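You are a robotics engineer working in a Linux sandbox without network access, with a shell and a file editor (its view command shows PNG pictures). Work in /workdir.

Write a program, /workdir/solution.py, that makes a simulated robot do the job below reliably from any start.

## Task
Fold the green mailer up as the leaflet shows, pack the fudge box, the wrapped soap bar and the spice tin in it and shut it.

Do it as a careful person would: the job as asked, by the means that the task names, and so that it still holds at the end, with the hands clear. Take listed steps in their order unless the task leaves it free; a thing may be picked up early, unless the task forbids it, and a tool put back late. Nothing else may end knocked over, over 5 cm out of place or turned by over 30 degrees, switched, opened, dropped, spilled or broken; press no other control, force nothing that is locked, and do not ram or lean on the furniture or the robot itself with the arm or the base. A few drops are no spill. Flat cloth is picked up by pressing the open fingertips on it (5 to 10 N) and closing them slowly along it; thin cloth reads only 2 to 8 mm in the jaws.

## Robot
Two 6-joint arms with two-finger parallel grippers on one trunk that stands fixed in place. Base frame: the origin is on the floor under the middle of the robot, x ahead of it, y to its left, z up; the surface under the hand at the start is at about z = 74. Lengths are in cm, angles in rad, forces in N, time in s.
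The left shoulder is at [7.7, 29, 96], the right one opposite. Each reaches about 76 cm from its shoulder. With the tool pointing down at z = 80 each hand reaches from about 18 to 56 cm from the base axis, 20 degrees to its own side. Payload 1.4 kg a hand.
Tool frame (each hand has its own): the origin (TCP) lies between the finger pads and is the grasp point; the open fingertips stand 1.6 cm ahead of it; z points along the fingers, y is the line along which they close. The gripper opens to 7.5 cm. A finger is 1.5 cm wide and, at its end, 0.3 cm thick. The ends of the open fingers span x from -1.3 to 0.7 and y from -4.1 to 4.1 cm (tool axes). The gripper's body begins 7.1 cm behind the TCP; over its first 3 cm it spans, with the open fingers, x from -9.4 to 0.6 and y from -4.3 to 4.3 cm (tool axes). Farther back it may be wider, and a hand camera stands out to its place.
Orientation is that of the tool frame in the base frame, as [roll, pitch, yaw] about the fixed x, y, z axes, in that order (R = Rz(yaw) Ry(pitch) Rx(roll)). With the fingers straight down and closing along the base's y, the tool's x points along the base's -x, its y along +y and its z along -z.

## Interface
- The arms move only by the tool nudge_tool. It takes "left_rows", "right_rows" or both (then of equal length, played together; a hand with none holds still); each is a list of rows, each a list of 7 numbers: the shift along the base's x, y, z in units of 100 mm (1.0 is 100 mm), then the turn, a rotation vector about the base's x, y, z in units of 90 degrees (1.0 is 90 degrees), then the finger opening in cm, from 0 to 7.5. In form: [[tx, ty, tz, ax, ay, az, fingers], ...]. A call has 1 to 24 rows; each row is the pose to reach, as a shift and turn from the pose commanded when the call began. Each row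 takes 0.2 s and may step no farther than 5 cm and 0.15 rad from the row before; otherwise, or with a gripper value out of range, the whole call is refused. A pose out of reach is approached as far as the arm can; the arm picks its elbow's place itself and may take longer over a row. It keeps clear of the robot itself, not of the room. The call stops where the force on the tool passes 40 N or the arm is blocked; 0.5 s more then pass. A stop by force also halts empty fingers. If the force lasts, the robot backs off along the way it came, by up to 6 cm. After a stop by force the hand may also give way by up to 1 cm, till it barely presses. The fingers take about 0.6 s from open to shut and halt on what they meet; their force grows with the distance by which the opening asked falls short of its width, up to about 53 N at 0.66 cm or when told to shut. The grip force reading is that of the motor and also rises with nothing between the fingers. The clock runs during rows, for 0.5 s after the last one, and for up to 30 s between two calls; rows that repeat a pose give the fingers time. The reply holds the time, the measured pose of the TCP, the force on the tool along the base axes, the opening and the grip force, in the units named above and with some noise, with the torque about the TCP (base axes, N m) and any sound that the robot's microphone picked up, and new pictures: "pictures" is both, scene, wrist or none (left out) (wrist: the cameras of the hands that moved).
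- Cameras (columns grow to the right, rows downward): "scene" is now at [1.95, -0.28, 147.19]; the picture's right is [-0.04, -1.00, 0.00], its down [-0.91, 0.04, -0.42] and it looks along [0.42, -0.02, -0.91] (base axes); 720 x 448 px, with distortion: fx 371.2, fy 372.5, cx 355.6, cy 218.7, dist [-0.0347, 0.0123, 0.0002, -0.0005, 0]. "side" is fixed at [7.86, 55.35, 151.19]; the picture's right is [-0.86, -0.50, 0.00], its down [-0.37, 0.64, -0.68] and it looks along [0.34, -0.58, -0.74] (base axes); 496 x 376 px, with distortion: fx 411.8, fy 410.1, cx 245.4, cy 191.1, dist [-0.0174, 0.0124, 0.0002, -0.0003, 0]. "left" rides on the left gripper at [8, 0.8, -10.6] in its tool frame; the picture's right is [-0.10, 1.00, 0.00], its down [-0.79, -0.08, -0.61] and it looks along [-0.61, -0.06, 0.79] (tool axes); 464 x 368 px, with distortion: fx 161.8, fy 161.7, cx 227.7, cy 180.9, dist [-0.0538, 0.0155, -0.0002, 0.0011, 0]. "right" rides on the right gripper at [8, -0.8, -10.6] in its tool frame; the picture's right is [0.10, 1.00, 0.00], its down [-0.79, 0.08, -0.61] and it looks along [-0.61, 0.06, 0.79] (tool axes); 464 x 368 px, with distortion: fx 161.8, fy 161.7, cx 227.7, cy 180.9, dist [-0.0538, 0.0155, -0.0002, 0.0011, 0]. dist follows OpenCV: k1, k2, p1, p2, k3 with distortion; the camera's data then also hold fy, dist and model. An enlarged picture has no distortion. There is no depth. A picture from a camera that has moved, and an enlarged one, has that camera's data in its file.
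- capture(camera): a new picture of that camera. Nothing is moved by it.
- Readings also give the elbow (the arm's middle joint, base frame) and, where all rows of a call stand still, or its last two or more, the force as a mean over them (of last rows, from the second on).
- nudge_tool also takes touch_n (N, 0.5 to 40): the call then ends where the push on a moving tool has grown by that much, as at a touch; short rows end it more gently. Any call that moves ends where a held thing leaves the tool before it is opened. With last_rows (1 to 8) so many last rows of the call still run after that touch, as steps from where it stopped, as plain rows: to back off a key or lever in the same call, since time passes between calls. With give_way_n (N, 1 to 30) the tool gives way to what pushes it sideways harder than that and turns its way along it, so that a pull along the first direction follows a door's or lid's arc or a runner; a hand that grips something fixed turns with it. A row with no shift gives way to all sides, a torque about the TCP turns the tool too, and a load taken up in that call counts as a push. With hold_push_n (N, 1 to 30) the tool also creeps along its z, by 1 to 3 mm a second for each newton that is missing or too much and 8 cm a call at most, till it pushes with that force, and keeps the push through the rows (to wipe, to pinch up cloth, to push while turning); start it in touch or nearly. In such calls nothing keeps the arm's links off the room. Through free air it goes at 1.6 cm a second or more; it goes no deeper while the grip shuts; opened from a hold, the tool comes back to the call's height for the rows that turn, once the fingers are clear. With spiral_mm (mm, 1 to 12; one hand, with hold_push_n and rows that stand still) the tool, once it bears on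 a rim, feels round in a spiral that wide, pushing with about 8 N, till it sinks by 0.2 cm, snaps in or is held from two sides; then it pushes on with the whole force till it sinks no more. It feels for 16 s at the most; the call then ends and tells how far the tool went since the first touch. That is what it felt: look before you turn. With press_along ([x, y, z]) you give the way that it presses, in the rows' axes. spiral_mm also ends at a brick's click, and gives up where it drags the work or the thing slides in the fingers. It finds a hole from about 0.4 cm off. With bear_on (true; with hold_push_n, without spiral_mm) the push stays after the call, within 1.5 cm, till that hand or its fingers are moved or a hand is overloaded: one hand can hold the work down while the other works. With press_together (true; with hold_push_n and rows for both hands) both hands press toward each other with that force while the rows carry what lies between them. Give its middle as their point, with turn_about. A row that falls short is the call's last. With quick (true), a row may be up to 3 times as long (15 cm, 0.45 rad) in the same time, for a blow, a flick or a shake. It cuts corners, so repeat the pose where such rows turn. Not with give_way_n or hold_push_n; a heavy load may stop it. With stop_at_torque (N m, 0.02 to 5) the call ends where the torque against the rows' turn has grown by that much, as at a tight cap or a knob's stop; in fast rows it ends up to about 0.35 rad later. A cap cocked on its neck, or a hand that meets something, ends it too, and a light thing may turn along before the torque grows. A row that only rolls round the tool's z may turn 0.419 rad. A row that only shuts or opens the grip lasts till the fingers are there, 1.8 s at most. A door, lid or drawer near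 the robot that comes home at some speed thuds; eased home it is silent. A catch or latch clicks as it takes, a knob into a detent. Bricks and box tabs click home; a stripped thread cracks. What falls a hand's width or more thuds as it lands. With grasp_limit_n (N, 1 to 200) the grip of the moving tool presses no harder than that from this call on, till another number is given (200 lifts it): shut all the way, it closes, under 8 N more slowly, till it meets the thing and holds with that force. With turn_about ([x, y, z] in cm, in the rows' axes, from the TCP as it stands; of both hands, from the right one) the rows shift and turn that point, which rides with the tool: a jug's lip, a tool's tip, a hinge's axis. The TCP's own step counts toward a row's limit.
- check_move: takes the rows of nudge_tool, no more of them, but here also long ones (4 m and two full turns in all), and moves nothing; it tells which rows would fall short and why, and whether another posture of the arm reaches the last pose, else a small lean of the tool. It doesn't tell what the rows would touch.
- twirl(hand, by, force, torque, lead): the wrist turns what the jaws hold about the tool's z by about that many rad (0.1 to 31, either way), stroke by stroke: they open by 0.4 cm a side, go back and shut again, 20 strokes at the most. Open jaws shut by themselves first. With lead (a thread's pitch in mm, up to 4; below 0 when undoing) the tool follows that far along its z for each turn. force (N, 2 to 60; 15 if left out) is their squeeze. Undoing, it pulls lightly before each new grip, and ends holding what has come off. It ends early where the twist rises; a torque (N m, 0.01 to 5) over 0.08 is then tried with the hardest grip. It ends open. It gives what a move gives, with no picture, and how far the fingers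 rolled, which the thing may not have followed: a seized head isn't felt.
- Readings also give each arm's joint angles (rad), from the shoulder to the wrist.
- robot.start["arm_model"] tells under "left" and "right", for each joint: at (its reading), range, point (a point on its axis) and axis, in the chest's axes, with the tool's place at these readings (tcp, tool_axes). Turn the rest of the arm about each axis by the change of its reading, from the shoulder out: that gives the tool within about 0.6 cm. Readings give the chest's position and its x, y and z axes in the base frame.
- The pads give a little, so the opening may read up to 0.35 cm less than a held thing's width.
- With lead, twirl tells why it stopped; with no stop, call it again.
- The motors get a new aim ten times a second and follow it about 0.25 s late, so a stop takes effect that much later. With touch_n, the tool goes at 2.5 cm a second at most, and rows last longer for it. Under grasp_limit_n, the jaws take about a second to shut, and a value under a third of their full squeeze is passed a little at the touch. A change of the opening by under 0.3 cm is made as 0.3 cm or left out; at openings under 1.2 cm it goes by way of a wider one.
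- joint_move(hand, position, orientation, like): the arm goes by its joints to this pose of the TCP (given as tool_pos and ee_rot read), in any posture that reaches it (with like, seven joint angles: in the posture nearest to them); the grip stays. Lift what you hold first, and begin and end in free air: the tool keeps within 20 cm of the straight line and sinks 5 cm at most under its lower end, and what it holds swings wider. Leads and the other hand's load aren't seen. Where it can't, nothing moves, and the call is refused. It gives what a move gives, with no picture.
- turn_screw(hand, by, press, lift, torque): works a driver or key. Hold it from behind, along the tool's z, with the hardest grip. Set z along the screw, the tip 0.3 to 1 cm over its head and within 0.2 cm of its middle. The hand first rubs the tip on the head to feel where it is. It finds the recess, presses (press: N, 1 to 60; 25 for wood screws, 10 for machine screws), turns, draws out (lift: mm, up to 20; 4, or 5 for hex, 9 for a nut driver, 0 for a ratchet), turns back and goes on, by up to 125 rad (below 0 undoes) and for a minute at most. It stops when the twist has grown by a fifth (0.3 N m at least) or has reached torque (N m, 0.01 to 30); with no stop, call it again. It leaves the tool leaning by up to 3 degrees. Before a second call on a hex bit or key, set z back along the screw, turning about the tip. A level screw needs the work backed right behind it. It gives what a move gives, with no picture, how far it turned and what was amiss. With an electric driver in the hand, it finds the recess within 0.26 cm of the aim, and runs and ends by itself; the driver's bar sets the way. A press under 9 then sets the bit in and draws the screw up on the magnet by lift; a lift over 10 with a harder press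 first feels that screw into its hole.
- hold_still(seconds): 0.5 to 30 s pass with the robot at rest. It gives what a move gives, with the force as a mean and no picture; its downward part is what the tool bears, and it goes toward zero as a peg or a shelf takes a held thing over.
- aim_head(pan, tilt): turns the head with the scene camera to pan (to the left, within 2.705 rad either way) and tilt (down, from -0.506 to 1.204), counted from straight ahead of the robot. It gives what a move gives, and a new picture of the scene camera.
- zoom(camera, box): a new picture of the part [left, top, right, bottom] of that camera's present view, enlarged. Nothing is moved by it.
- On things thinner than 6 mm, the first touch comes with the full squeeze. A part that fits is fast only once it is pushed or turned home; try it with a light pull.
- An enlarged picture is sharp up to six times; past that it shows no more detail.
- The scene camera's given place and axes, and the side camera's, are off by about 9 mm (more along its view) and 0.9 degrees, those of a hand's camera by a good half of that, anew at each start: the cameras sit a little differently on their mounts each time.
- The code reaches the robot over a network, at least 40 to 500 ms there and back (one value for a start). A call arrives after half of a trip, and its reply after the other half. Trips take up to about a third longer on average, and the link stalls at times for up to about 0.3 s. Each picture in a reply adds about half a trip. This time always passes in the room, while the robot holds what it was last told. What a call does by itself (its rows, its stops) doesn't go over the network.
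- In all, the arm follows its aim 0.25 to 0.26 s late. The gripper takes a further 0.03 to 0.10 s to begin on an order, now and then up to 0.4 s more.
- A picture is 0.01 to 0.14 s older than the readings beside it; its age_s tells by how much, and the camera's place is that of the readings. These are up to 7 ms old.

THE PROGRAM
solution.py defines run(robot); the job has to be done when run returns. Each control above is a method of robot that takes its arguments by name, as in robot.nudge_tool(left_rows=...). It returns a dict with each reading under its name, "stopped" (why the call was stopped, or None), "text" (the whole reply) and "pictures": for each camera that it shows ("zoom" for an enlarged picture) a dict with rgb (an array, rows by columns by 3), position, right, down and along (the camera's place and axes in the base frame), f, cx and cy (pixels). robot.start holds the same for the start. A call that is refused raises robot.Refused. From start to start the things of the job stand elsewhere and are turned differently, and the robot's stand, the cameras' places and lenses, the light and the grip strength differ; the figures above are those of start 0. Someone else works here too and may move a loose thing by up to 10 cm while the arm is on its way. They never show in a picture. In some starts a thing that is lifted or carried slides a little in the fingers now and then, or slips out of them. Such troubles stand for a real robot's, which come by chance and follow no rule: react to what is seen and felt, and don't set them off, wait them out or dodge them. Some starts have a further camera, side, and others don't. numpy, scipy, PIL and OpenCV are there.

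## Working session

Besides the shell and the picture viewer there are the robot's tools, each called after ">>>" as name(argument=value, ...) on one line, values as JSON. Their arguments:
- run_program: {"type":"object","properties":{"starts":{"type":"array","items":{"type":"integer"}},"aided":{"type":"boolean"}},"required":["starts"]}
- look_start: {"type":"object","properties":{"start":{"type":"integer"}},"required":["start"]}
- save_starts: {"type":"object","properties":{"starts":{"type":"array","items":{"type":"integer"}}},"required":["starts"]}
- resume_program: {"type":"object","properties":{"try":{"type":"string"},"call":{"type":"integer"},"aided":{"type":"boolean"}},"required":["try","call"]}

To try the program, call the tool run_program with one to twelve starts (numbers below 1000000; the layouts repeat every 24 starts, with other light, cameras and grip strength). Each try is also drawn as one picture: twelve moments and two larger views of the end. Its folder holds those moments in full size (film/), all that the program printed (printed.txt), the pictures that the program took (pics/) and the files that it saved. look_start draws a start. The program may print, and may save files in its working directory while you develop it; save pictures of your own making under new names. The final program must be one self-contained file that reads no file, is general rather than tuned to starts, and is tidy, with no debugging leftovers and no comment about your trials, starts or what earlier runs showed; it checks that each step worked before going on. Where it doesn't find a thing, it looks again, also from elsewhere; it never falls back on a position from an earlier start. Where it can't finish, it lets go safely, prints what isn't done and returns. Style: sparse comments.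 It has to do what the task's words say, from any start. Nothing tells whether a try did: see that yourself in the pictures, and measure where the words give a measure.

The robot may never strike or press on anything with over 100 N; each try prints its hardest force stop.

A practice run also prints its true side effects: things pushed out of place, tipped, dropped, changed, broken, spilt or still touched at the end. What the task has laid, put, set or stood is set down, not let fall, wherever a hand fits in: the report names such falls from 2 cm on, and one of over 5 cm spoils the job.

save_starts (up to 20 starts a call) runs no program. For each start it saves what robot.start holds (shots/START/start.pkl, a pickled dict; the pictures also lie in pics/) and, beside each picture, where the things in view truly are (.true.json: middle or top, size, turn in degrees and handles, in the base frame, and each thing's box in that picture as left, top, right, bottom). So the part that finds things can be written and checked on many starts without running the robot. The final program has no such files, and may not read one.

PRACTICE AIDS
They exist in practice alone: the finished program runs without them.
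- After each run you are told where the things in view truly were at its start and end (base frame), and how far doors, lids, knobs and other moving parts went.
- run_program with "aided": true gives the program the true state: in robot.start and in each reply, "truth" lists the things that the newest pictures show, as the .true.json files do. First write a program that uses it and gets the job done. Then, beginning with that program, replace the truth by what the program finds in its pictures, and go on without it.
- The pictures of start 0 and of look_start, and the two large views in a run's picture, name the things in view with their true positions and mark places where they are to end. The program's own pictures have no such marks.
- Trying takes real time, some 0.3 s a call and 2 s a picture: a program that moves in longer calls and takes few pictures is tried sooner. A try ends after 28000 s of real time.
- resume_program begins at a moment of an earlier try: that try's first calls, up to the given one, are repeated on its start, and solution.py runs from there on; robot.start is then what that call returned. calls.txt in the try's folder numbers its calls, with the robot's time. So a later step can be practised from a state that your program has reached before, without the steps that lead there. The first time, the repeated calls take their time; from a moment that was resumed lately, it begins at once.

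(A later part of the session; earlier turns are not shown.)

```bash
cd /workdir && wc -l dev/*.py && cat dev/core.py
```

```text
  326 dev/core.py
   97 dev/devtools.py
   17 dev/exp01.py
   20 dev/exp02.py
   33 dev/exp03.py
   17 dev/exp04.py
   16 dev/exp05.py
   22 dev/exp06.py
   15 dev/exp07.py
   18 dev/exp08.py
   26 dev/exp09.py
   22 dev/fitk.py
  130 dev/lib.py
   14 dev/mont.py
   72 dev/plan.py
   16 dev/rect.py
  170 dev/steps1.py
   13 dev/t1.py
   11 dev/t2.py
   11 dev/t3.py
   15 dev/t4.py
 1081 total
import re
import numpy as np
import cv2
from scipy.spatial.transform import Rotation as Rot

HANDS = ("left", "right")
SIDE = {"left": -1, "right": 1}
OTHER = {"left": "right", "right": "left"}
TABLE = 74.0
rad = np.radians


def A(*a):
    return np.array(a, float)


def unit(v):
    v = np.asarray(v, float)
    return v / np.linalg.norm(v)


def rot(axis, angle):
    return cv2.Rodrigues(unit(axis) * float(angle))[0]


def rotvec(R):
    return Rot.from_matrix(R).as_rotvec()


def turned(vec):
    return cv2.Rodrigues(np.asarray(vec, float))[0]


def frame(z, x):
    z = unit(z)
    x = np.asarray(x, float)
    x = unit(x - z * (x @ z))
    return np.stack([x, np.cross(z, x), z], 1)


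DOWN = frame([0, 0, -1], [-1, 0, 0])
TIP = A(0, 0, 1.6)


class Kinematics:
    USED = [0, 1, 3, 4, 5, 6]

    def __init__(self, model, chest):
        self.at = np.array(model["at"])[self.USED]
        self.range = np.array(model["range"])[self.USED]
        self.point = np.array(model["point"])[self.USED] + chest
        self.axis = np.array([unit(model["axis"][i]) for i in self.USED])
        self.tcp = np.array(model["tcp"]) + chest
        u, _, vt = np.linalg.svd(np.array(model["tool_axes"]).T)
        self.R = u @ vt

    def chain(self, q):
        R, t, points, axes = np.eye(3), np.zeros(3), [], []
        for p, a, d in zip(self.point, self.axis, q - self.at):
            points.append(R @ p + t)
            axes.append(R @ a)
            Ri = turned(a * d)
            t = R @ (p - Ri @ p) + t
            R = R @ Ri
        return R @ self.tcp + t, R @ self.R, np.array(points), np.array(axes)

    def pose(self, q):
        return self.chain(q)[:2]

    def solve(self, p, R, q):
        for _ in range(50):
            pq, Rq, points, axes = self.chain(q)
            e = np.r_[p - pq, 20 * rotvec(R @ Rq.T)]
            if np.linalg.norm(e) < 3e-3:
                break
            J = np.r_[np.cross(axes, pq - points).T, 20 * axes.T]
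            dq = J.T @ np.linalg.solve(J @ J.T + 0.5 * np.eye(6), e)
            dq *= min(1, 0.4 / (np.abs(dq).max() + 1e-9))
            q = np.clip(q + dq, self.range[:, 0] + 0.04, self.range[:, 1] - 0.04)
        return q, np.linalg.norm(e)

    def levers(self, q):
        p, R, points, axes = self.chain(q)
        return np.cross(axes, p + R @ TIP - points)


class Goal:
    """A pose of the TCP, a finger opening, and the force the fingertips are to exert there."""

    def __init__(self, p, R, grip=None, force=(0, 0, 0), by_joints=False):
        self.p, self.R, self.grip = np.asarray(p, float), R, grip
        self.force, self.by_joints = np.asarray(force, float), by_joints


class Arm:
    """Turns wanted poses into commands that allow for the joints' friction and softness."""
    BAND = A(0.005, 0.017, 0.014, 0.018, 0.018, 0.015)
    STIFF = A(80, 80, 80, 10, 10, 10)

    def __init__(self, hand, start):
        self.hand = hand
        self.kin = Kinematics(start["arm_model"][hand], np.array(start["chest position"]))
        self.read(start)
        self.grip = self.width
        self.rebase()

    def read(self, reply):
        h = self.hand
        self.p = np.array(reply[h + "_tool_pos"], float)
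        self.R = Rot.from_euler("xyz", reply[h + "_ee_rot"]).as_matrix()
        self.q = self.kin.solve(self.p, self.R, np.array(reply[h + "_joint angles"])[Kinematics.USED])[0]
        self.width = reply[h + "_grip_width"]
        self.felt = np.array(reply[h + "_wrist_force"], float)

    def rebase(self):
        self.sent = (self.p, self.R)
        self.want, self.lead, self.force = self.q, np.zeros(6), np.zeros(3)

    @property
    def tip(self):
        return self.p + self.R @ TIP

    def path(self, goal, q, force, speed):
        p, R = self.kin.pose(q)
        if goal.by_joints:
            q1, miss = self.kin.solve(goal.p, goal.R, q)
            probe = [self.kin.pose(q + (q1 - q) * s)[0] for s in np.linspace(0, 1, 7)]
            length = np.linalg.norm(np.diff(probe, axis=0), axis=1).sum()
            n = int(max(length / speed, np.abs(q1 - q).max() / 0.08)) + 1
            qs = [q + (q1 - q) * (i + 1) / n for i in range(n)]
        else:
            turn = rotvec(goal.R @ R.T)
            n = int(max(np.linalg.norm(goal.p - p) / speed, np.linalg.norm(turn) / 0.08,
                        np.linalg.norm(goal.force - force) / 4)) + 1
            qs, miss = [], 0
            for s in np.arange(1, n + 1) / n:
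                q, e = self.kin.solve(p + (goal.p - p) * s, turned(turn * s) @ R, q)
                qs.append(q)
                miss = max(miss, e)
        if miss > 0.5: print("  IK miss", self.hand, round(miss, 2), goal.p, qs[-1])  # DEV
        return np.array([np.r_[q, force + (goal.force - force) * (i + 1) / len(qs)] for i, q in enumerate(qs)])

    def command(self, q, force, grip):
        self.lead = np.clip(self.lead + (q - self.want) * 4, -np.maximum(self.BAND, -self.lead),
                            np.maximum(self.BAND, self.lead))
        self.want, self.force, self.grip = q, force, grip
        aim = q + self.lead + self.kin.levers(q) @ force / 100 / self.STIFF
        return self.kin.pose(np.clip(aim, self.kin.range[:, 0] + 0.01, self.kin.range[:, 1] - 0.01)) + (grip,)

    @property
    def exerted(self):
        """The force that the fingertips exert, judged by how far they fall short."""
        p, R = self.kin.pose(self.want)
        levers = self.kin.levers(self.q)
        return self.force + np.linalg.solve(levers.T / self.STIFF @ levers / 100, p + R @ TIP - self.tip)

    def correct(self):
        error = self.want - self.q
        held = self.kin.solve(*self.sent, self.q)[0] - self.q
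        way = np.sign(error)
        self.lead = np.where(np.abs(error) > 0.002, way * np.clip(held * way, 0.85 * self.BAND, 0.05), held - error)
        return self.command(self.want, self.force, self.grip)


class Body:
    def __init__(self, robot):
        self.robot = robot
        self.reply = robot.start
        self.arm = {h: Arm(h, robot.start) for h in HANDS}

    def take(self, reply):
        self.reply = reply
        for arm in self.arm.values():
            arm.read(reply)
        return reply

    def move(self, speed=2.5, rest=0, **ways):
        """Runs each hand through its goals; the hands reach their n-th goals together."""
        options = {k: ways.pop(k) for k in list(ways) if k not in HANDS}
        rows = {h: [] for h in ways}
        for i in range(max(map(len, ways.values()))):
            goals = {h: w[min(i, len(w) - 1)] for h, w in ways.items()}
            parts = {}
            for h, goal in goals.items():
                arm = self.arm[h]
                parts[h] = np.vstack([np.r_[arm.want, arm.force], arm.path(goal, arm.want, arm.force, speed)])
            n = max(len(part) for part in parts.values()) - 1
            for h, part in parts.items():
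                arm = self.arm[h]
                grips = np.linspace(arm.grip, arm.grip if goals[h].grip is None else goals[h].grip, n + 1)[1:]
                for s, grip in zip(np.arange(1, n + 1) / n * (len(part) - 1), grips):
                    k = min(int(s), len(part) - 2)
                    state = part[k] + (part[k + 1] - part[k]) * (s - k)
                    rows[h].append(arm.command(state[:6], state[6:], grip))
        return self.send({h: r + r[-1:] * rest for h, r in rows.items()}, **options)

    def settle(self, *hands, within=0.15, tries=2):
        for _ in range(tries):
            off = [h for h in hands if self.lag(h) > within]
            if not off:
                break
            self.send({h: [self.arm[h].correct()] * 2 for h in off})

    def lag(self, hand):
        arm = self.arm[hand]
        p, R = arm.kin.pose(arm.want)
        return np.linalg.norm(p + R @ TIP - arm.tip)

    def fingers(self, rest=3, **grips):
        options = {k: grips.pop(k) for k in list(grips) if k not in HANDS}
        for h, grip in grips.items():
            self.arm[h].grip = grip
        return self.send({h: [self.arm[h].sent + (grip,)] * rest for h, grip in grips.items()}, **options)

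    def send(self, rows, carrying=False, **options):
        """Plays the rows; False if they were cut short. Card that brushes both fingers does not count as a load."""
        while any(rows.values()):
            rows = self.split(rows)
            args = dict(options)
            for h, seq in rows.items():
                p0, R0 = self.arm[h].sent
                args[h + "_rows"] = [[*map(float, (p - p0) / 10), *map(float, rotvec(R @ R0.T) / (np.pi / 2)), float(g)]
                                     for p, R, g in seq[:24]]
                self.arm[h].sent = seq[:24][-1][:2]
            reply = self.take(self.robot.nudge_tool(**args))
            played = 24
            lost = re.search(r"stopped in row (\d+).*left the tool", reply["text"])
            short = [h for h in rows if h + " hand out of reach" in reply["text"]]
            if lost and not carrying:
                played = int(lost.group(1)) - 1
                for h in rows:
                    self.arm[h].sent = (self.arm[h].p, self.arm[h].R)
            elif reply["stopped"] or short:
                for h in (rows if reply["stopped"] else short):
                    self.arm[h].rebase()
                return False
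            rows = {h: seq[played:] for h, seq in rows.items()}
        return True

    def split(self, rows):
        out = {h: [] for h in rows}
        last = {h: self.arm[h].sent for h in rows}
        for step in zip(*rows.values()):
            step = dict(zip(rows, step))
            turn = {h: rotvec(step[h][1] @ last[h][1].T) for h in rows}
            n = 1 + int(max(max(np.linalg.norm(step[h][0] - last[h][0]) / 4.8, np.linalg.norm(turn[h]) / 0.145) for h in rows))
            for h, (p, R, grip) in step.items():
                p0, R0 = last[h]
                out[h] += [(p0 + (p - p0) * s, turned(turn[h] * s) @ R0, grip) for s in np.arange(1, n + 1) / n]
                last[h] = (p, R)
        return out


# The mailer: u runs along it to the right, v toward the lid, z up. Each panel has its parent,
# a point and the axis of its crease, and its outline on the flat blank.
CARD = 0.3


def blank_panels():
    notch = [(1.05 * np.cos(a), -11.88 + 1.05 * np.sin(a)) for a in np.linspace(np.pi, 0, 5)]
    corner = [(8.3, 22.8), (8.3, 26.3), (7.8, 27.55), (6.5, 28.1)]
    panels = {
        "base": (None, None, None, [(-9.8, -5.65), (9.8, -5.65), (9.8, 5.65), (-9.8, 5.65)]),
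        "front": ("base", (0, -5.65), (-1, 0), [(-9.55, -11.88)] + notch + [(9.55, -11.88), (9.55, -5.65), (-9.55, -5.65)]),
        "back": ("base", (0, 5.65), (1, 0), [(-9.55, 5.65), (9.55, 5.65), (9.55, 11.75), (-9.55, 11.75)]),
        "lid": ("back", (0, 11.75), (1, 0), [(-8.75, 11.75), (8.75, 11.75), (8.75, 22.8), (-8.75, 22.8)]),
        "flap": ("lid", (0, 22.8), (1, 0), corner + [(-u, v) for u, v in corner[::-1]]),
    }
    ear = [(9.5, 6.1), (14.3, 6.1), (14.7, 6.5), (14.7, 10.1), (12.25, 11.5), (9.5, 11.65)]
    sides = {
        "outer": ("base", 9.8, [(9.8, -5.8), (15.93, -5.8), (15.93, 5.8), (9.8, 5.8)]),
        "top": ("outer", 15.93, [(15.93, -5.4), (16.57, -5.4), (16.57, 5.4), (15.93, 5.4)]),
        "inner": ("top", 16.57, [(16.57, -5.4), (22.55, -5.1), (22.55, 5.1), (16.57, 5.4)]),
        "front ear": ("front", 9.5, [(u, -v) for u, v in ear[::-1]]),
        "back ear": ("back", 9.5, ear),
        "wing": ("lid", 8.73, [(8.73, 11.95), (9.9, 12.2), (11.1, 12.9), (12.5, 14.5), (13.95, 16.8), (13.95, 20.4), (8.73, 22.2)]),
    }
    for h, s in SIDE.items():
        for name, (parent, u, outline) in sides.items():
            parent = parent if parent in ("base", "front", "back", "lid") else h + " " + parent
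            panels[h + " " + name] = (parent, (s * u, 0), (0, -s), [(s * a, b) for a, b in outline[::s]])
    return panels


PANELS = blank_panels()
CREASES = [name for name in PANELS if name != "base"]


class Mailer:
    """Where the mailer lies, and how far each crease is folded (degrees)."""

    def __init__(self, origin, R, folds=None):
        self.origin, self.R = np.asarray(origin, float), R
        self.fold = dict.fromkeys(CREASES, 0.0) | dict(folds or {})

    @staticmethod
    def at(x, y, turn=0.0, folds=None):
        return Mailer(A(x, y, TABLE), rot([0, 0, 1], turn - np.pi / 2), folds)

    @property
    def turn(self):
        return np.arctan2(self.R[1, 1], self.R[0, 1])

    def but(self, folds):
        return Mailer(self.origin, self.R, self.fold | folds)

    def point(self, u, v, z=0.0):
        return self.origin + self.R @ A(u, v, z)

    def placed(self):
        out = {}
        for name, (parent, pivot, axis, _) in PANELS.items():
            if parent is None:
                out[name] = (self.R, self.origin + self.R[:, 2] * CARD / 2)
                continue
            R, t = out[parent]
            Rc, p = turned(A(*axis, 0) * rad(self.fold[name])), A(*pivot, 0)
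            out[name] = (R @ Rc, R @ (p - Rc @ p) + t)
        return out

    def goal(self, hand, tip, z, x, grip=None, force=(0, 0, 0), at=TIP, by_joints=False):
        """A goal given for the right hand in the mailer's axes; the left hand gets its mirror image."""
        mirror = A(SIDE[hand], 1, 1)
        R = self.R @ frame(mirror * z, mirror * x)
        at = at * A(1, SIDE[hand], 1)
        return Goal(self.point(*(mirror * tip)) - R @ at, R, grip, self.R @ (mirror * force), by_joints)
```

```bash
cd /workdir && cat dev/devtools.py && cat dev/steps1.py && cat dev/exp07.py
```

```text
import json, pickle, os, builtins
def print(*a, **k):
    with open("log.txt", "a") as f: builtins.print(*a, file=f)
np.set_printoptions(precision=2, suppress=True, linewidth=200)
TRUE = {"front wall": "front", "back wall": "back", "lid": "lid"}
for _h in HANDS:
    TRUE.update({f"{_h} outer wall": f"{_h} outer", f"{_h} wall top": f"{_h} top", f"{_h} inner wall": f"{_h} inner",
                 f"{_h} front ear": f"{_h} front ear", f"{_h} back ear": f"{_h} back ear", f"{_h} lid wing": f"{_h} wing"})
def short(n): return "".join(w[0] for w in n.split()).upper() if " " in n else n
class Spy:
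    """Wraps the robot in development: logs odd reply lines and collects the truth."""
    def __init__(s, robot):
        s.robot = robot; s.start = robot.start; s.Refused = robot.Refused; s.things = {}; s.n = 0; s.t = 0; s.cam = {}; s.fresh = set(); s.log = []
        s.note(robot.start, "start")
    def note(s, r, name):
        s.t = r.get("t", s.t); s.cam.update(r.get("pictures") or {})
        for l in r["text"].split("\n"):
            if not re.match(r"(t:|stops so far|left_|right_|chest|head pan|(left|right) joints allow|[0-9.]+ times|$)", l) and name != "check_move": print(f"  >>[{s.n}]", l[:230])
        s.fresh = set()
        for t in r.get("truth") or []:
            n = t["name"].replace("green mailer ", ""); n = TRUE.get(n, "flap" if "flap" in n else n)
            s.things[n] = t; s.fresh.add(n)
        s.derive()
    def derive(s):
        T = s.things; F = s.fresh
        if "green mailer" not in F: return
        c = A(*T["green mailer"]["centre"]); a = rad(T["green mailer"]["yaw"])
        vs = [A(*T[f"{h} {n}"]["axis"]) * -SIDE[h] for h in HANDS for n in ("outer", "top", "inner") if f"{h} {n}" in F]
        us = [(A(*T[f"{h} outer"]["pivot"]) - c) * SIDE[h] for h in HANDS if f"{h} outer" in F]
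        u = unit(sum(us)) if us else A(np.cos(a), np.sin(a), 0)
        v = unit(sum(vs)) if vs else np.cross([0, 0, 1], u); v = unit(v - u * (u @ v)); w = np.cross(u, v)
        s.R = np.stack([u, v, w], 1); s.c = c
        def ang(part, sign):
            d = [A(*T[f"{h} {part}"]["axis"]) * -SIDE[h] for h in HANDS if f"{h} {part}" in F]
            return np.degrees(np.arctan2(sign * sum(d) @ w, sum(d) @ v)) if d else None
        def put(n, val):
            if n not in F and val is not None: T[n] = dict(now=(val + 60) % 360 - 60); F.add(n)
        put("front", ang("front ear", -1)); put("back", ang("back ear", 1))
        l = ang("wing", 1)
        if l is not None and "back" in F: put("lid", l - T["back"]["now"])
    def __getattr__(s, name):
        f = getattr(s.robot, name)
        def call(*a, **k):
            r = f(*a, **k); s.n += 1; s.note(r, name); return r
        return call
    def mailer(s):
        t = s.things["green mailer"]; a = rad(t["yaw"] + 90); a = (a + np.pi / 2) % np.pi - np.pi / 2
        return Mailer.at(t["centre"][0], t["centre"][1], a, {n: v["now"] for n, v in s.things.items() if "now" in v})
    def state(s, tag=""):
        t = s.things["green mailer"]
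        print(f"[{s.n}] {tag} box {t['centre']} {t['yaw']:.0f} tilt {t['tilt']} | " + " ".join(f"{short(n)}={s.things[n]['now']:.0f}" + ("" if n in s.fresh else "?") for n in CREASES if n in s.things))
    def look(s, P, half, cam="scene"):
        c = s.cam[cam]; d = np.asarray(P) - c["position"]; z = d @ c["along"]
        x = c["cx"] + c["f"] * (d @ c["right"]) / z; y = c["cy"] + c["f"] * (d @ c["down"]) / z
        H, W = c["rgb"].shape[:2]; w = min(W / 2, c["f"] * half / z); hh = w * H / W
        x = np.clip(x, w, W - w); y = np.clip(y, hh, H - hh)
        return s.zoom(camera=cam, box=[int(x - w), int(y - hh), int(x + w), int(y + hh)])
def tips(b, m, hands=HANDS):
    return " ".join(f"{h[0]} {m.R.T @ (b.arm[h].tip - m.origin)} F{m.R.T @ b.arm[h].felt} g{b.arm[h].width:.1f}" for h in hands)
def checkpoint(b, name, extra=None):
    s = b.robot
    st = {k: v for k, v in s.start.items() if k != "pictures"}
    pickle.dump(dict(n=s.n, start=st, arm={h: {k: v for k, v in vars(a).items() if k != "kin"} for h, a in b.arm.items()}, things=s.things, cam=s.cam, extra=extra, hold=vars(b.hold) if hasattr(b, "hold") else None), open(f"ck_{name}.pkl", "wb"))
    print(f"CHECKPOINT {name} call {s.n}")
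def begin(robot, resume=None):
    s = Spy(robot)
    if not resume: return Body(s), s, None
    ck = pickle.load(open("/workdir/runs/%s/ck_%s.pkl" % resume, "rb"))
    s.start = ck["start"]; s.things = ck["things"] | s.things; s.cam = ck["cam"] | s.cam; s.n = ck["n"]
    b = Body(s)
    for h, a in b.arm.items(): vars(a).update(ck["arm"][h])
    if ck.get("hold"): b.hold = Goal(0, 0); vars(b.hold).update(ck["hold"])
    return b, s, ck["extra"]
def see(b, tag, half=30, side=True):
    s = b.robot; m = s.mailer(); P = m.point(0, 4, 3)
    if side and "side" in s.cam: s.look(P, half, "side")
    f = set(s.fresh); s.look(P, half); s.fresh |= f
    s.state(tag); return s.mailer()
LOG = []
_take = Body.take
def _logtake(b, r):
    _take(b, r)
    for h, a in b.arm.items(): LOG.append(dict(h=h, n=b.robot.n, q=a.q, cmd=a.kin.solve(*a.sent, a.q)[0], F=a.felt, M=np.array(r[h + "_moment"]), want=a.want, ff=a.force, lead=a.lead, stop=r["stopped"]))
    pickle.dump(LOG, open("log.pkl", "wb"))
    return r
Body.take = _logtake
def tips(b, m, hands=HANDS):
    return " ".join(f"{h[0]} {np.round(m.R.T @ (b.arm[h].tip - m.origin), 1)} F{np.round(m.R.T @ b.arm[h].felt)} X{np.round(m.R.T @ b.arm[h].exerted)} g{b.arm[h].width:.1f}" for h in hands)

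_send = Body.send
def _strict(b, rows, **k):
    ok = _send(b, rows, **k)
    if not ok and not k.get("touch_n") and not getattr(b, "lenient", 0):
        see(b, "ABORT"); raise RuntimeError("stopped")
    return ok
Body.send = _strict

FRONT, INWARD, OUTWARD = A(0, -1, 0), A(-1, 0, 0), A(1, 0, 0)
def lean(tilt, az=0):
    """The fingers' direction for a hand that leans out by tilt: az 0 to its own side, 90 toward the robot."""
    t, a = rad(tilt), rad(az)
    return -A(np.sin(t) * np.cos(a), -np.sin(t) * np.sin(a), np.cos(t))
def slant(out, front):
    return -A(np.tan(rad(out)), -np.tan(rad(front)), 1)
def pad(m, h, u, z, tilt, push=0, press=0, grip=7.5, **k):
    return m.goal(h, A(u, 0, z), lean(tilt), FRONT, grip, A(-push, 0, -press), at=A(0, -grip / 2, 1.6), **k)
def wall_grip(m, h, depth, grip, slope=45, beta=10, **k):
    w = A(np.cos(rad(slope)), 0, np.sin(rad(slope)))
    return m.goal(h, A(16.5, 0, 0.3) + w * (6 - depth), -w * np.cos(rad(beta)) + A(0, 1, 0) * np.sin(rad(beta)), FRONT, grip, **k)
def pitched(m, deg, lift):
    pivot = A(0, 5.65 if deg > 0 else -5.65, 0); R = rot([1, 0, 0], -rad(deg))
    return Mailer(m.origin + m.R @ (pivot - R @ pivot + A(0, 0, lift)), m.R @ R, m.fold)
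def park(b):
    b.move(speed=4, **{h: [Goal(A(27, -SIDE[h] * 40, 98), DOWN, 0, by_joints=True)] for h in HANDS})
def seq(*gs): return {h: [g(h) for g in gs] for h in HANDS}
def drag(b, m, to):
    def at(m, z, press=0, pull=None, **k):
        def goal(h):
            g = m.goal(h, A(10, 0, z), A(0, 0, -1), FRONT, 0, A(0, 0, -press), **k)
            if pull: g.force[:2] = pull[h][:2]
            return g
        return goal
    b.move(speed=4, **seq(at(m, 6, by_joints=True)))
    b.move(speed=1.5, rest=1, **seq(at(m, 0.3), at(m, 0.3, 5)))
    n = 5
    for s in list(np.arange(1, n + 1) / n) + [1.1]:
        k = Mailer.at(*(m.origin + (to.origin - m.origin) * s)[:2], m.turn + (to.turn - m.turn) * s)
        b.move(speed=1.5, **seq(at(k, 0.3, 5, {h: b.arm[h].exerted for h in HANDS})))
    b.move(speed=1.5, **seq(at(k, 0.3), at(k, 5)))
def squeeze(b, m):
    Y = rot([0, 0, 1], rad(9))
    def at(h, u, z, force=(0, 0, 0), tilt=15, **k):
        return m.goal(h, A(u, 0, z), Y @ slant(tilt, -9), Y @ FRONT, 7.5, force, at=A(0, -3.75, 1.6), **k)
    def tip(h): return A(SIDE[h], 1, 1) * (m.R.T @ (b.arm[h].p + b.arm[h].R @ A(0, -3.75 * SIDE[h], 1.6) - m.origin))
    b.move(speed=3, **seq(lambda h: at(h, 24.1, 4, by_joints=True)))
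    b.move(speed=1, rest=1, **seq(lambda h: at(h, 24.1, 0), lambda h: at(h, 24.1, 0, (0, 0, -6))))
    z0 = {h: tip(h)[2] for h in HANDS}; assert max(z0.values()) < 1
    b.move(speed=1, **seq(*[lambda h, u=u, f=f, d=d: at(h, u, z0[h], (-f, 0, -d)) for u, f, d in ((24.1, 0, 1), (22.5, 2, 1.5), (22.5, 6, 2), (22.5, 11, 4))]))
    u0 = {h: tip(h)[0] for h in HANDS}
    print("squeeze", z0, u0)
    def arc(h, deg, push):
        a = rad(deg); along, normal = A(np.cos(a), 0, np.sin(a)), A(-np.sin(a), 0, np.cos(a))
        return at(h, u0[h] - 6.4 * (1 - along[0]), z0[h] + 6.4 * along[2], normal * min(1.2, deg / 10) * (push > 0) - along * push, min(15, 85 - deg))
    b.move(speed=1.5, **seq(*[lambda h, d=d, f=f: arc(h, d, f) for d, f in ((8, 11), (18, 11), (30, 10), (42, 9), (55, 8), (70, 7), (85, 6))]))
    print("lifted", tips(b, m)); b.robot.state()
    b.move(speed=1.5, **seq(lambda h: arc(h, 85, 0), lambda h: pad(m, h, 17.5, 8, 5), lambda h: pad(m, h, 23, 7, 20)))
    print("released", tips(b, m)); b.robot.state()
def take_walls(b, m):
    b.move(speed=2, **seq(lambda h: wall_grip(m, h, -1, 7.5, 50, -12), lambda h: wall_grip(m, h, 4.2, 7.5, 58, -12)))
    b.move(speed=0.7, **seq(lambda h: wall_grip(m, h, 4.2, 7.5, 58, -12), lambda h: wall_grip(m, h, 4.2, 4, 58, -12), lambda h: wall_grip(m, h, 4.2, 0, 58, -12)), rest=2)
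    print("gripped", tips(b, m)); b.robot.state()
def brake(b, edge, y=0):
    def hold(x, pitch, lift, slope, beta, grip=0):
        return lambda h: wall_grip(pitched(Mailer.at(x, y), pitch, lift), h, 4.2, grip, slope, beta)
    x0, x1 = max(31, edge + 13), max(37.5, edge + 16)
    b.move(speed=1.5, **seq(*[hold(np.interp(p, [0, 58], [x0, x1]), -p, np.interp(p, [0, 25, 58], [0.3, -1.3, -1.0]), 50, -12) for p in (0, 12, 25, 42, 58)]))
    print(tips(b, pitched(Mailer.at(x1, y), -58, -1))); see(b, "nose", side=False)
    x2 = max(30, edge + 8)
    b.move(speed=1.5, **seq(hold((x1 + x2) / 2, -30, 1, 50, -12), hold(x2, 0, 0, 55, -12)))
    b.fingers(left=1.5, right=1.5, rest=2)
    b.move(speed=1.5, **seq(hold(x2, 0, 0, 55, 12, 1.5)))
    b.fingers(left=0, right=0, rest=2); b.robot.state()
    b.move(speed=1.5, **seq(*[hold(x2 - p / 25, p, np.interp(p, [0, 25], [0, -0.8]), 65, 12) for p in (0, 15, 33, 52)]))
    print(tips(b, pitched(Mailer.at(x2 - 2, y), 52, -0.8))); b.robot.state()
    x3 = max(32.5, edge + 15)
    b.move(speed=1.5, **seq(hold(x2, 25, 1, 60, 12), hold(x3, 0, 0.3, 42, 12)))
    b.fingers(left=2.5, right=2.5, rest=2)
    m = Mailer.at(x3, y)
    b.move(speed=2, **seq(lambda h: wall_grip(m, h, 2, 3.5, 42, 12), lambda h: wall_grip(m, h, -4, 4, 45, 12)))
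def holder(m, h, u, v, z=0.3, press=0, tilt=(8, 0), x=FRONT, **k):
    return m.goal(h, A(u, v, z), slant(*tilt), x, 0, A(0, 0, -press), **k)
def hold_down(b, m, h, u, v, press=22, **k):
    b.move(speed=3, **{h: [holder(m, h, u, v, 12, by_joints=True, **k), holder(m, h, u, v, 2, **k)]})
    b.move(speed=1, **{h: [holder(m, h, u, v, 0.3, 0, **k), holder(m, h, u, v, 0.3, press, **k)]})
    b.hold = holder(m, h, u, v, 0.3, press, **k)
def let_up(b, h, z=12):
    g = b.hold
    b.move(speed=2, **{h: [Goal(g.p, g.R), Goal(g.p - g.R[:, 2] * z, g.R)]})
def raised(g, dz, **k): return Goal(g.p + A(0, 0, dz), g.R, g.grip, **k)
def backed(g, d, **k): return Goal(g.p - g.R[:, 2] * d, g.R, g.grip, **k)
def aside(b, m, h):
    b.move(speed=3, **{h: [m.goal(h, A(20, 0, 14), lean(30), FRONT, 0, by_joints=True)]})
def stroke(m, h, tip, z, x, grip, normal, force, extra=(0, 0, 0), **k):
    g = m.goal(h, tip, z, x, grip, extra, **k)
    g.normal, g.need = m.R @ (normal * A(SIDE[h], 1, 1)), force
    return g
def sweep(b, m, h, path, legs, speed=1.2):
    gain = 1
    for leg in legs:
        goals, holds = [path(d) for d in leg], []
        for g in goals:
            g.force = g.force + g.normal * g.need * gain
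            holds.append(Goal(b.hold.p, b.hold.R, 0, b.hold.force - g.force * A(0.6, 0.6, 0)))
        b.move(speed=speed, **{h: goals, OTHER[h]: holds})
        if g.need: gain = np.clip(b.arm[h].exerted @ g.normal / g.need, 0.8, 1.8)
        print(leg, f"gain {gain:.1f}", tips(b, m)); b.robot.state()
def slack(g): return Goal(g.p, g.R, g.grip)
def front_sweep(m, h, deg, gap=0, **k):
    a = rad(deg); along, normal = A(0, -np.cos(a), np.sin(a)), A(0, np.sin(a), np.cos(a))
    hinge = A(5, -5.65, 0.15); tilt = np.interp(deg, [60, 150], [18, 8]); below = min(1.6, 6.3 * np.sin(rad(m.fold["front"])))
    tip = hinge + along * 6.3 + below * A(0, np.tan(rad(tilt)), -1) if deg < 72 else hinge + along * 4.65 - normal * 0.2
    grip = np.interp(deg, [50, 100], [7.5, 4])
    return stroke(m, h, tip - A(0, gap, 0), slant(np.interp(deg, [20, 110], [14, 27]), tilt), OUTWARD, grip, normal,
                  np.interp(deg - m.fold["front"], [0, 15, 60, 80], [0, 4.2, 4.5, 5.5]), -along * np.interp(deg, [30, 60], [6, 0]), at=A(0, grip / 2, 1.6), **k)
def back_sweep(m, h, deg, r=13, u=None, gap=0, **k):
    a = rad(deg); along, normal = A(0, np.cos(a), np.sin(a)), A(0, -np.sin(a), np.cos(a))
    off = np.interp(deg, [20, 70, 110], [2.6, 1.2, 0.6]) + gap; tilt = np.interp(deg, [20, 70, 120, 160], [58, 55, 40, 25])
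    az = np.interp(deg, [20, 60, 110, 150], [5, -10, -10, 0]); u = u or np.interp(deg, [20, 70, 120], [10.5, 7, 3])
    return stroke(m, h, A(u, 5.65, 0.15) + along * r - normal * off, lean(tilt, az), FRONT, 0, normal, 27 / r, **k)
def fold_front(b, m):
    hold_down(b, m, "left", 4, 1.2, 28, tilt=(18, 0))
    m = see(b, "held", side=False); d0 = m.fold["front"]
    g = slack(front_sweep(m, "right", d0, 1.8))
    b.move(speed=3, right=[raised(g, 9, by_joints=True), g])
    sweep(b, m, "right", lambda d: front_sweep(m, "right", d), ((d0, 27, 38), (50, 62), (72, 85), (100, 115), (130, 142)), 1)
    see(b, "front flat")
    g = slack(front_sweep(m, "right", 73, 1.5))
    b.move(speed=2, right=[slack(front_sweep(m, "right", d)) for d in (120, 90, 73)] + [g, raised(g, 8)])
    aside(b, m, "right"); let_up(b, "left")
def raise_back(b, m):
    hold_down(b, m, "left", 5.5, -2.5, 22, tilt=(5, 3), x=OUTWARD)
    m = see(b, "held", side=False); d0 = m.fold["back"]
    g = slack(back_sweep(m, "right", d0, u=16.5, gap=0.3))
    b.move(speed=3, right=[raised(g, 12, by_joints=True), g])
    def path(d): return back_sweep(m, "right", d, u=np.interp(d, [20, 60], [9, 6.5]))
    b.move(speed=1.5, right=[slack(path(d0))])
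    sweep(b, m, "right", path, ((35, 50), (65, 80), (92, 102)))
    g = slack(back_sweep(m, "right", 48, u=18))
    b.move(speed=2.5, right=[slack(path(d)) for d in (85, 65, 48)] + [g, raised(g, 5)])
    aside(b, m, "right"); let_up(b, "left")
def fold_back(b, m):
    hold_down(b, m, "left", 15.6, -1, 22, tilt=(32, 0))
    m = see(b, "held", side=False); d0 = m.fold["back"]
    g = slack(back_sweep(m, "right", d0 + 5, 11, u=17, gap=1))
    b.move(speed=3, right=[raised(g, 5, by_joints=True), g])
    def path(d): return back_sweep(m, "right", d, np.interp(d, [60, 80, 110, 150], [11, 13, 13, 9.5]))
    sweep(b, m, "right", path, ((d0 + 5, 75, 90), (105, 120), (135, 147)))
    see(b, "back flat")
    g = slack(back_sweep(m, "right", 72, 11, u=17))
    b.move(speed=2.5, right=[slack(path(d)) for d in (135, 115, 95, 72)] + [g])
    aside(b, m, "right"); let_up(b, "left")
def shove(b, m, to):
    hold_down(b, m, "left", 0, 0, 6)
    for s in (0.35, 0.7, 1, 1):
        b.hold = g = holder(Mailer(m.origin + (to - m.origin) * s, m.R), "left", 0, 0, press=6); g.force[:2] = b.arm["left"].exerted[:2]
        b.move(speed=1.5, left=[g])
    let_up(b, "left")
def ear_sweep(m, h, wall, deg, d=3.8, gap=0, give=1, **k):
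    s = 1 if wall == "back" else -1
    w = rad(m.fold[wall] + np.interp(deg, [0, 20, 60, 100, 140], [0, 10, 8, 0, -8]) * give); e = rad(deg)
    up, inner = A(0, s * np.cos(w), np.sin(w)), A(0, -s * np.sin(w), np.cos(w))
    along, normal = OUTWARD * np.cos(e) + inner * np.sin(e), inner * np.cos(e) - OUTWARD * np.sin(e)
    tip = A(9.5, s * 5.65, 0.15) + up * 2.2 + along * d - normal * (0.6 + gap)
    if wall == "back":
        z, x = slant(np.interp(deg, [0, 90], [42, 33]), np.interp(deg, [10, 90], [0, 36])), FRONT
    else:
        a = rad(np.clip(deg, 30, 90))
        z, x = slant(np.interp(deg, [0, 90], [10, 25]), np.interp(deg, [0, 90], [10, 12])), A(-np.cos(a), -np.sin(a), 0)
    return stroke(m, h, tip, z, x, 0, normal, 2, **k)
def fold_ear(b, m, h, wall):
    g = slack(ear_sweep(m, h, wall, 0, gap=1.5))
    b.move(speed=3, **{h: [backed(g, 8, by_joints=True), g]})
    sweep(b, m, h, lambda d: ear_sweep(m, h, wall, d), ((0, 20, 45), (70, 90), (115, 135, 146)))
    see(b, "ear flat", 18)
    gs = [slack(ear_sweep(m, h, wall, d, give=0)) for d in (120, 95, 70)]
    b.move(speed=2, **{h: gs + [backed(gs[-1], 8)]})

def run(robot):
    b, s, _ = begin(robot, ("032_start7", "braked"))
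    m = s.mailer()
    #squeeze(b, m); m = see(b, "squeezed", side=False); take_walls(b, m); checkpoint(b, "gripped")
    #assert min(a.width for a in b.arm.values()) > 0.1
    #brake(b, 22.7); m = see(b, "braked"); checkpoint(b, "braked")
    fold_front(b, m); m = see(b, "front"); assert m.fold["front"] > 50
    shove(b, m, A(31.5, 0, TABLE)); m = see(b, "shoved", side=False); checkpoint(b, "front")
    raise_back(b, m); m = see(b, "stage1"); checkpoint(b, "stage1")
    fold_back(b, m); m = see(b, "back"); checkpoint(b, "back")
    aside(b, m, "right")
    hold_down(b, m, "left", 4, -2, 18, tilt=(16, 10)); m = see(b, "held"); checkpoint(b, "held")
    fold_ear(b, m, "right", "back"); m = see(b, "ear", 18)
    fold_ear(b, m, "right", "front"); m = see(b, "ears", 18); checkpoint(b, "ears")
```

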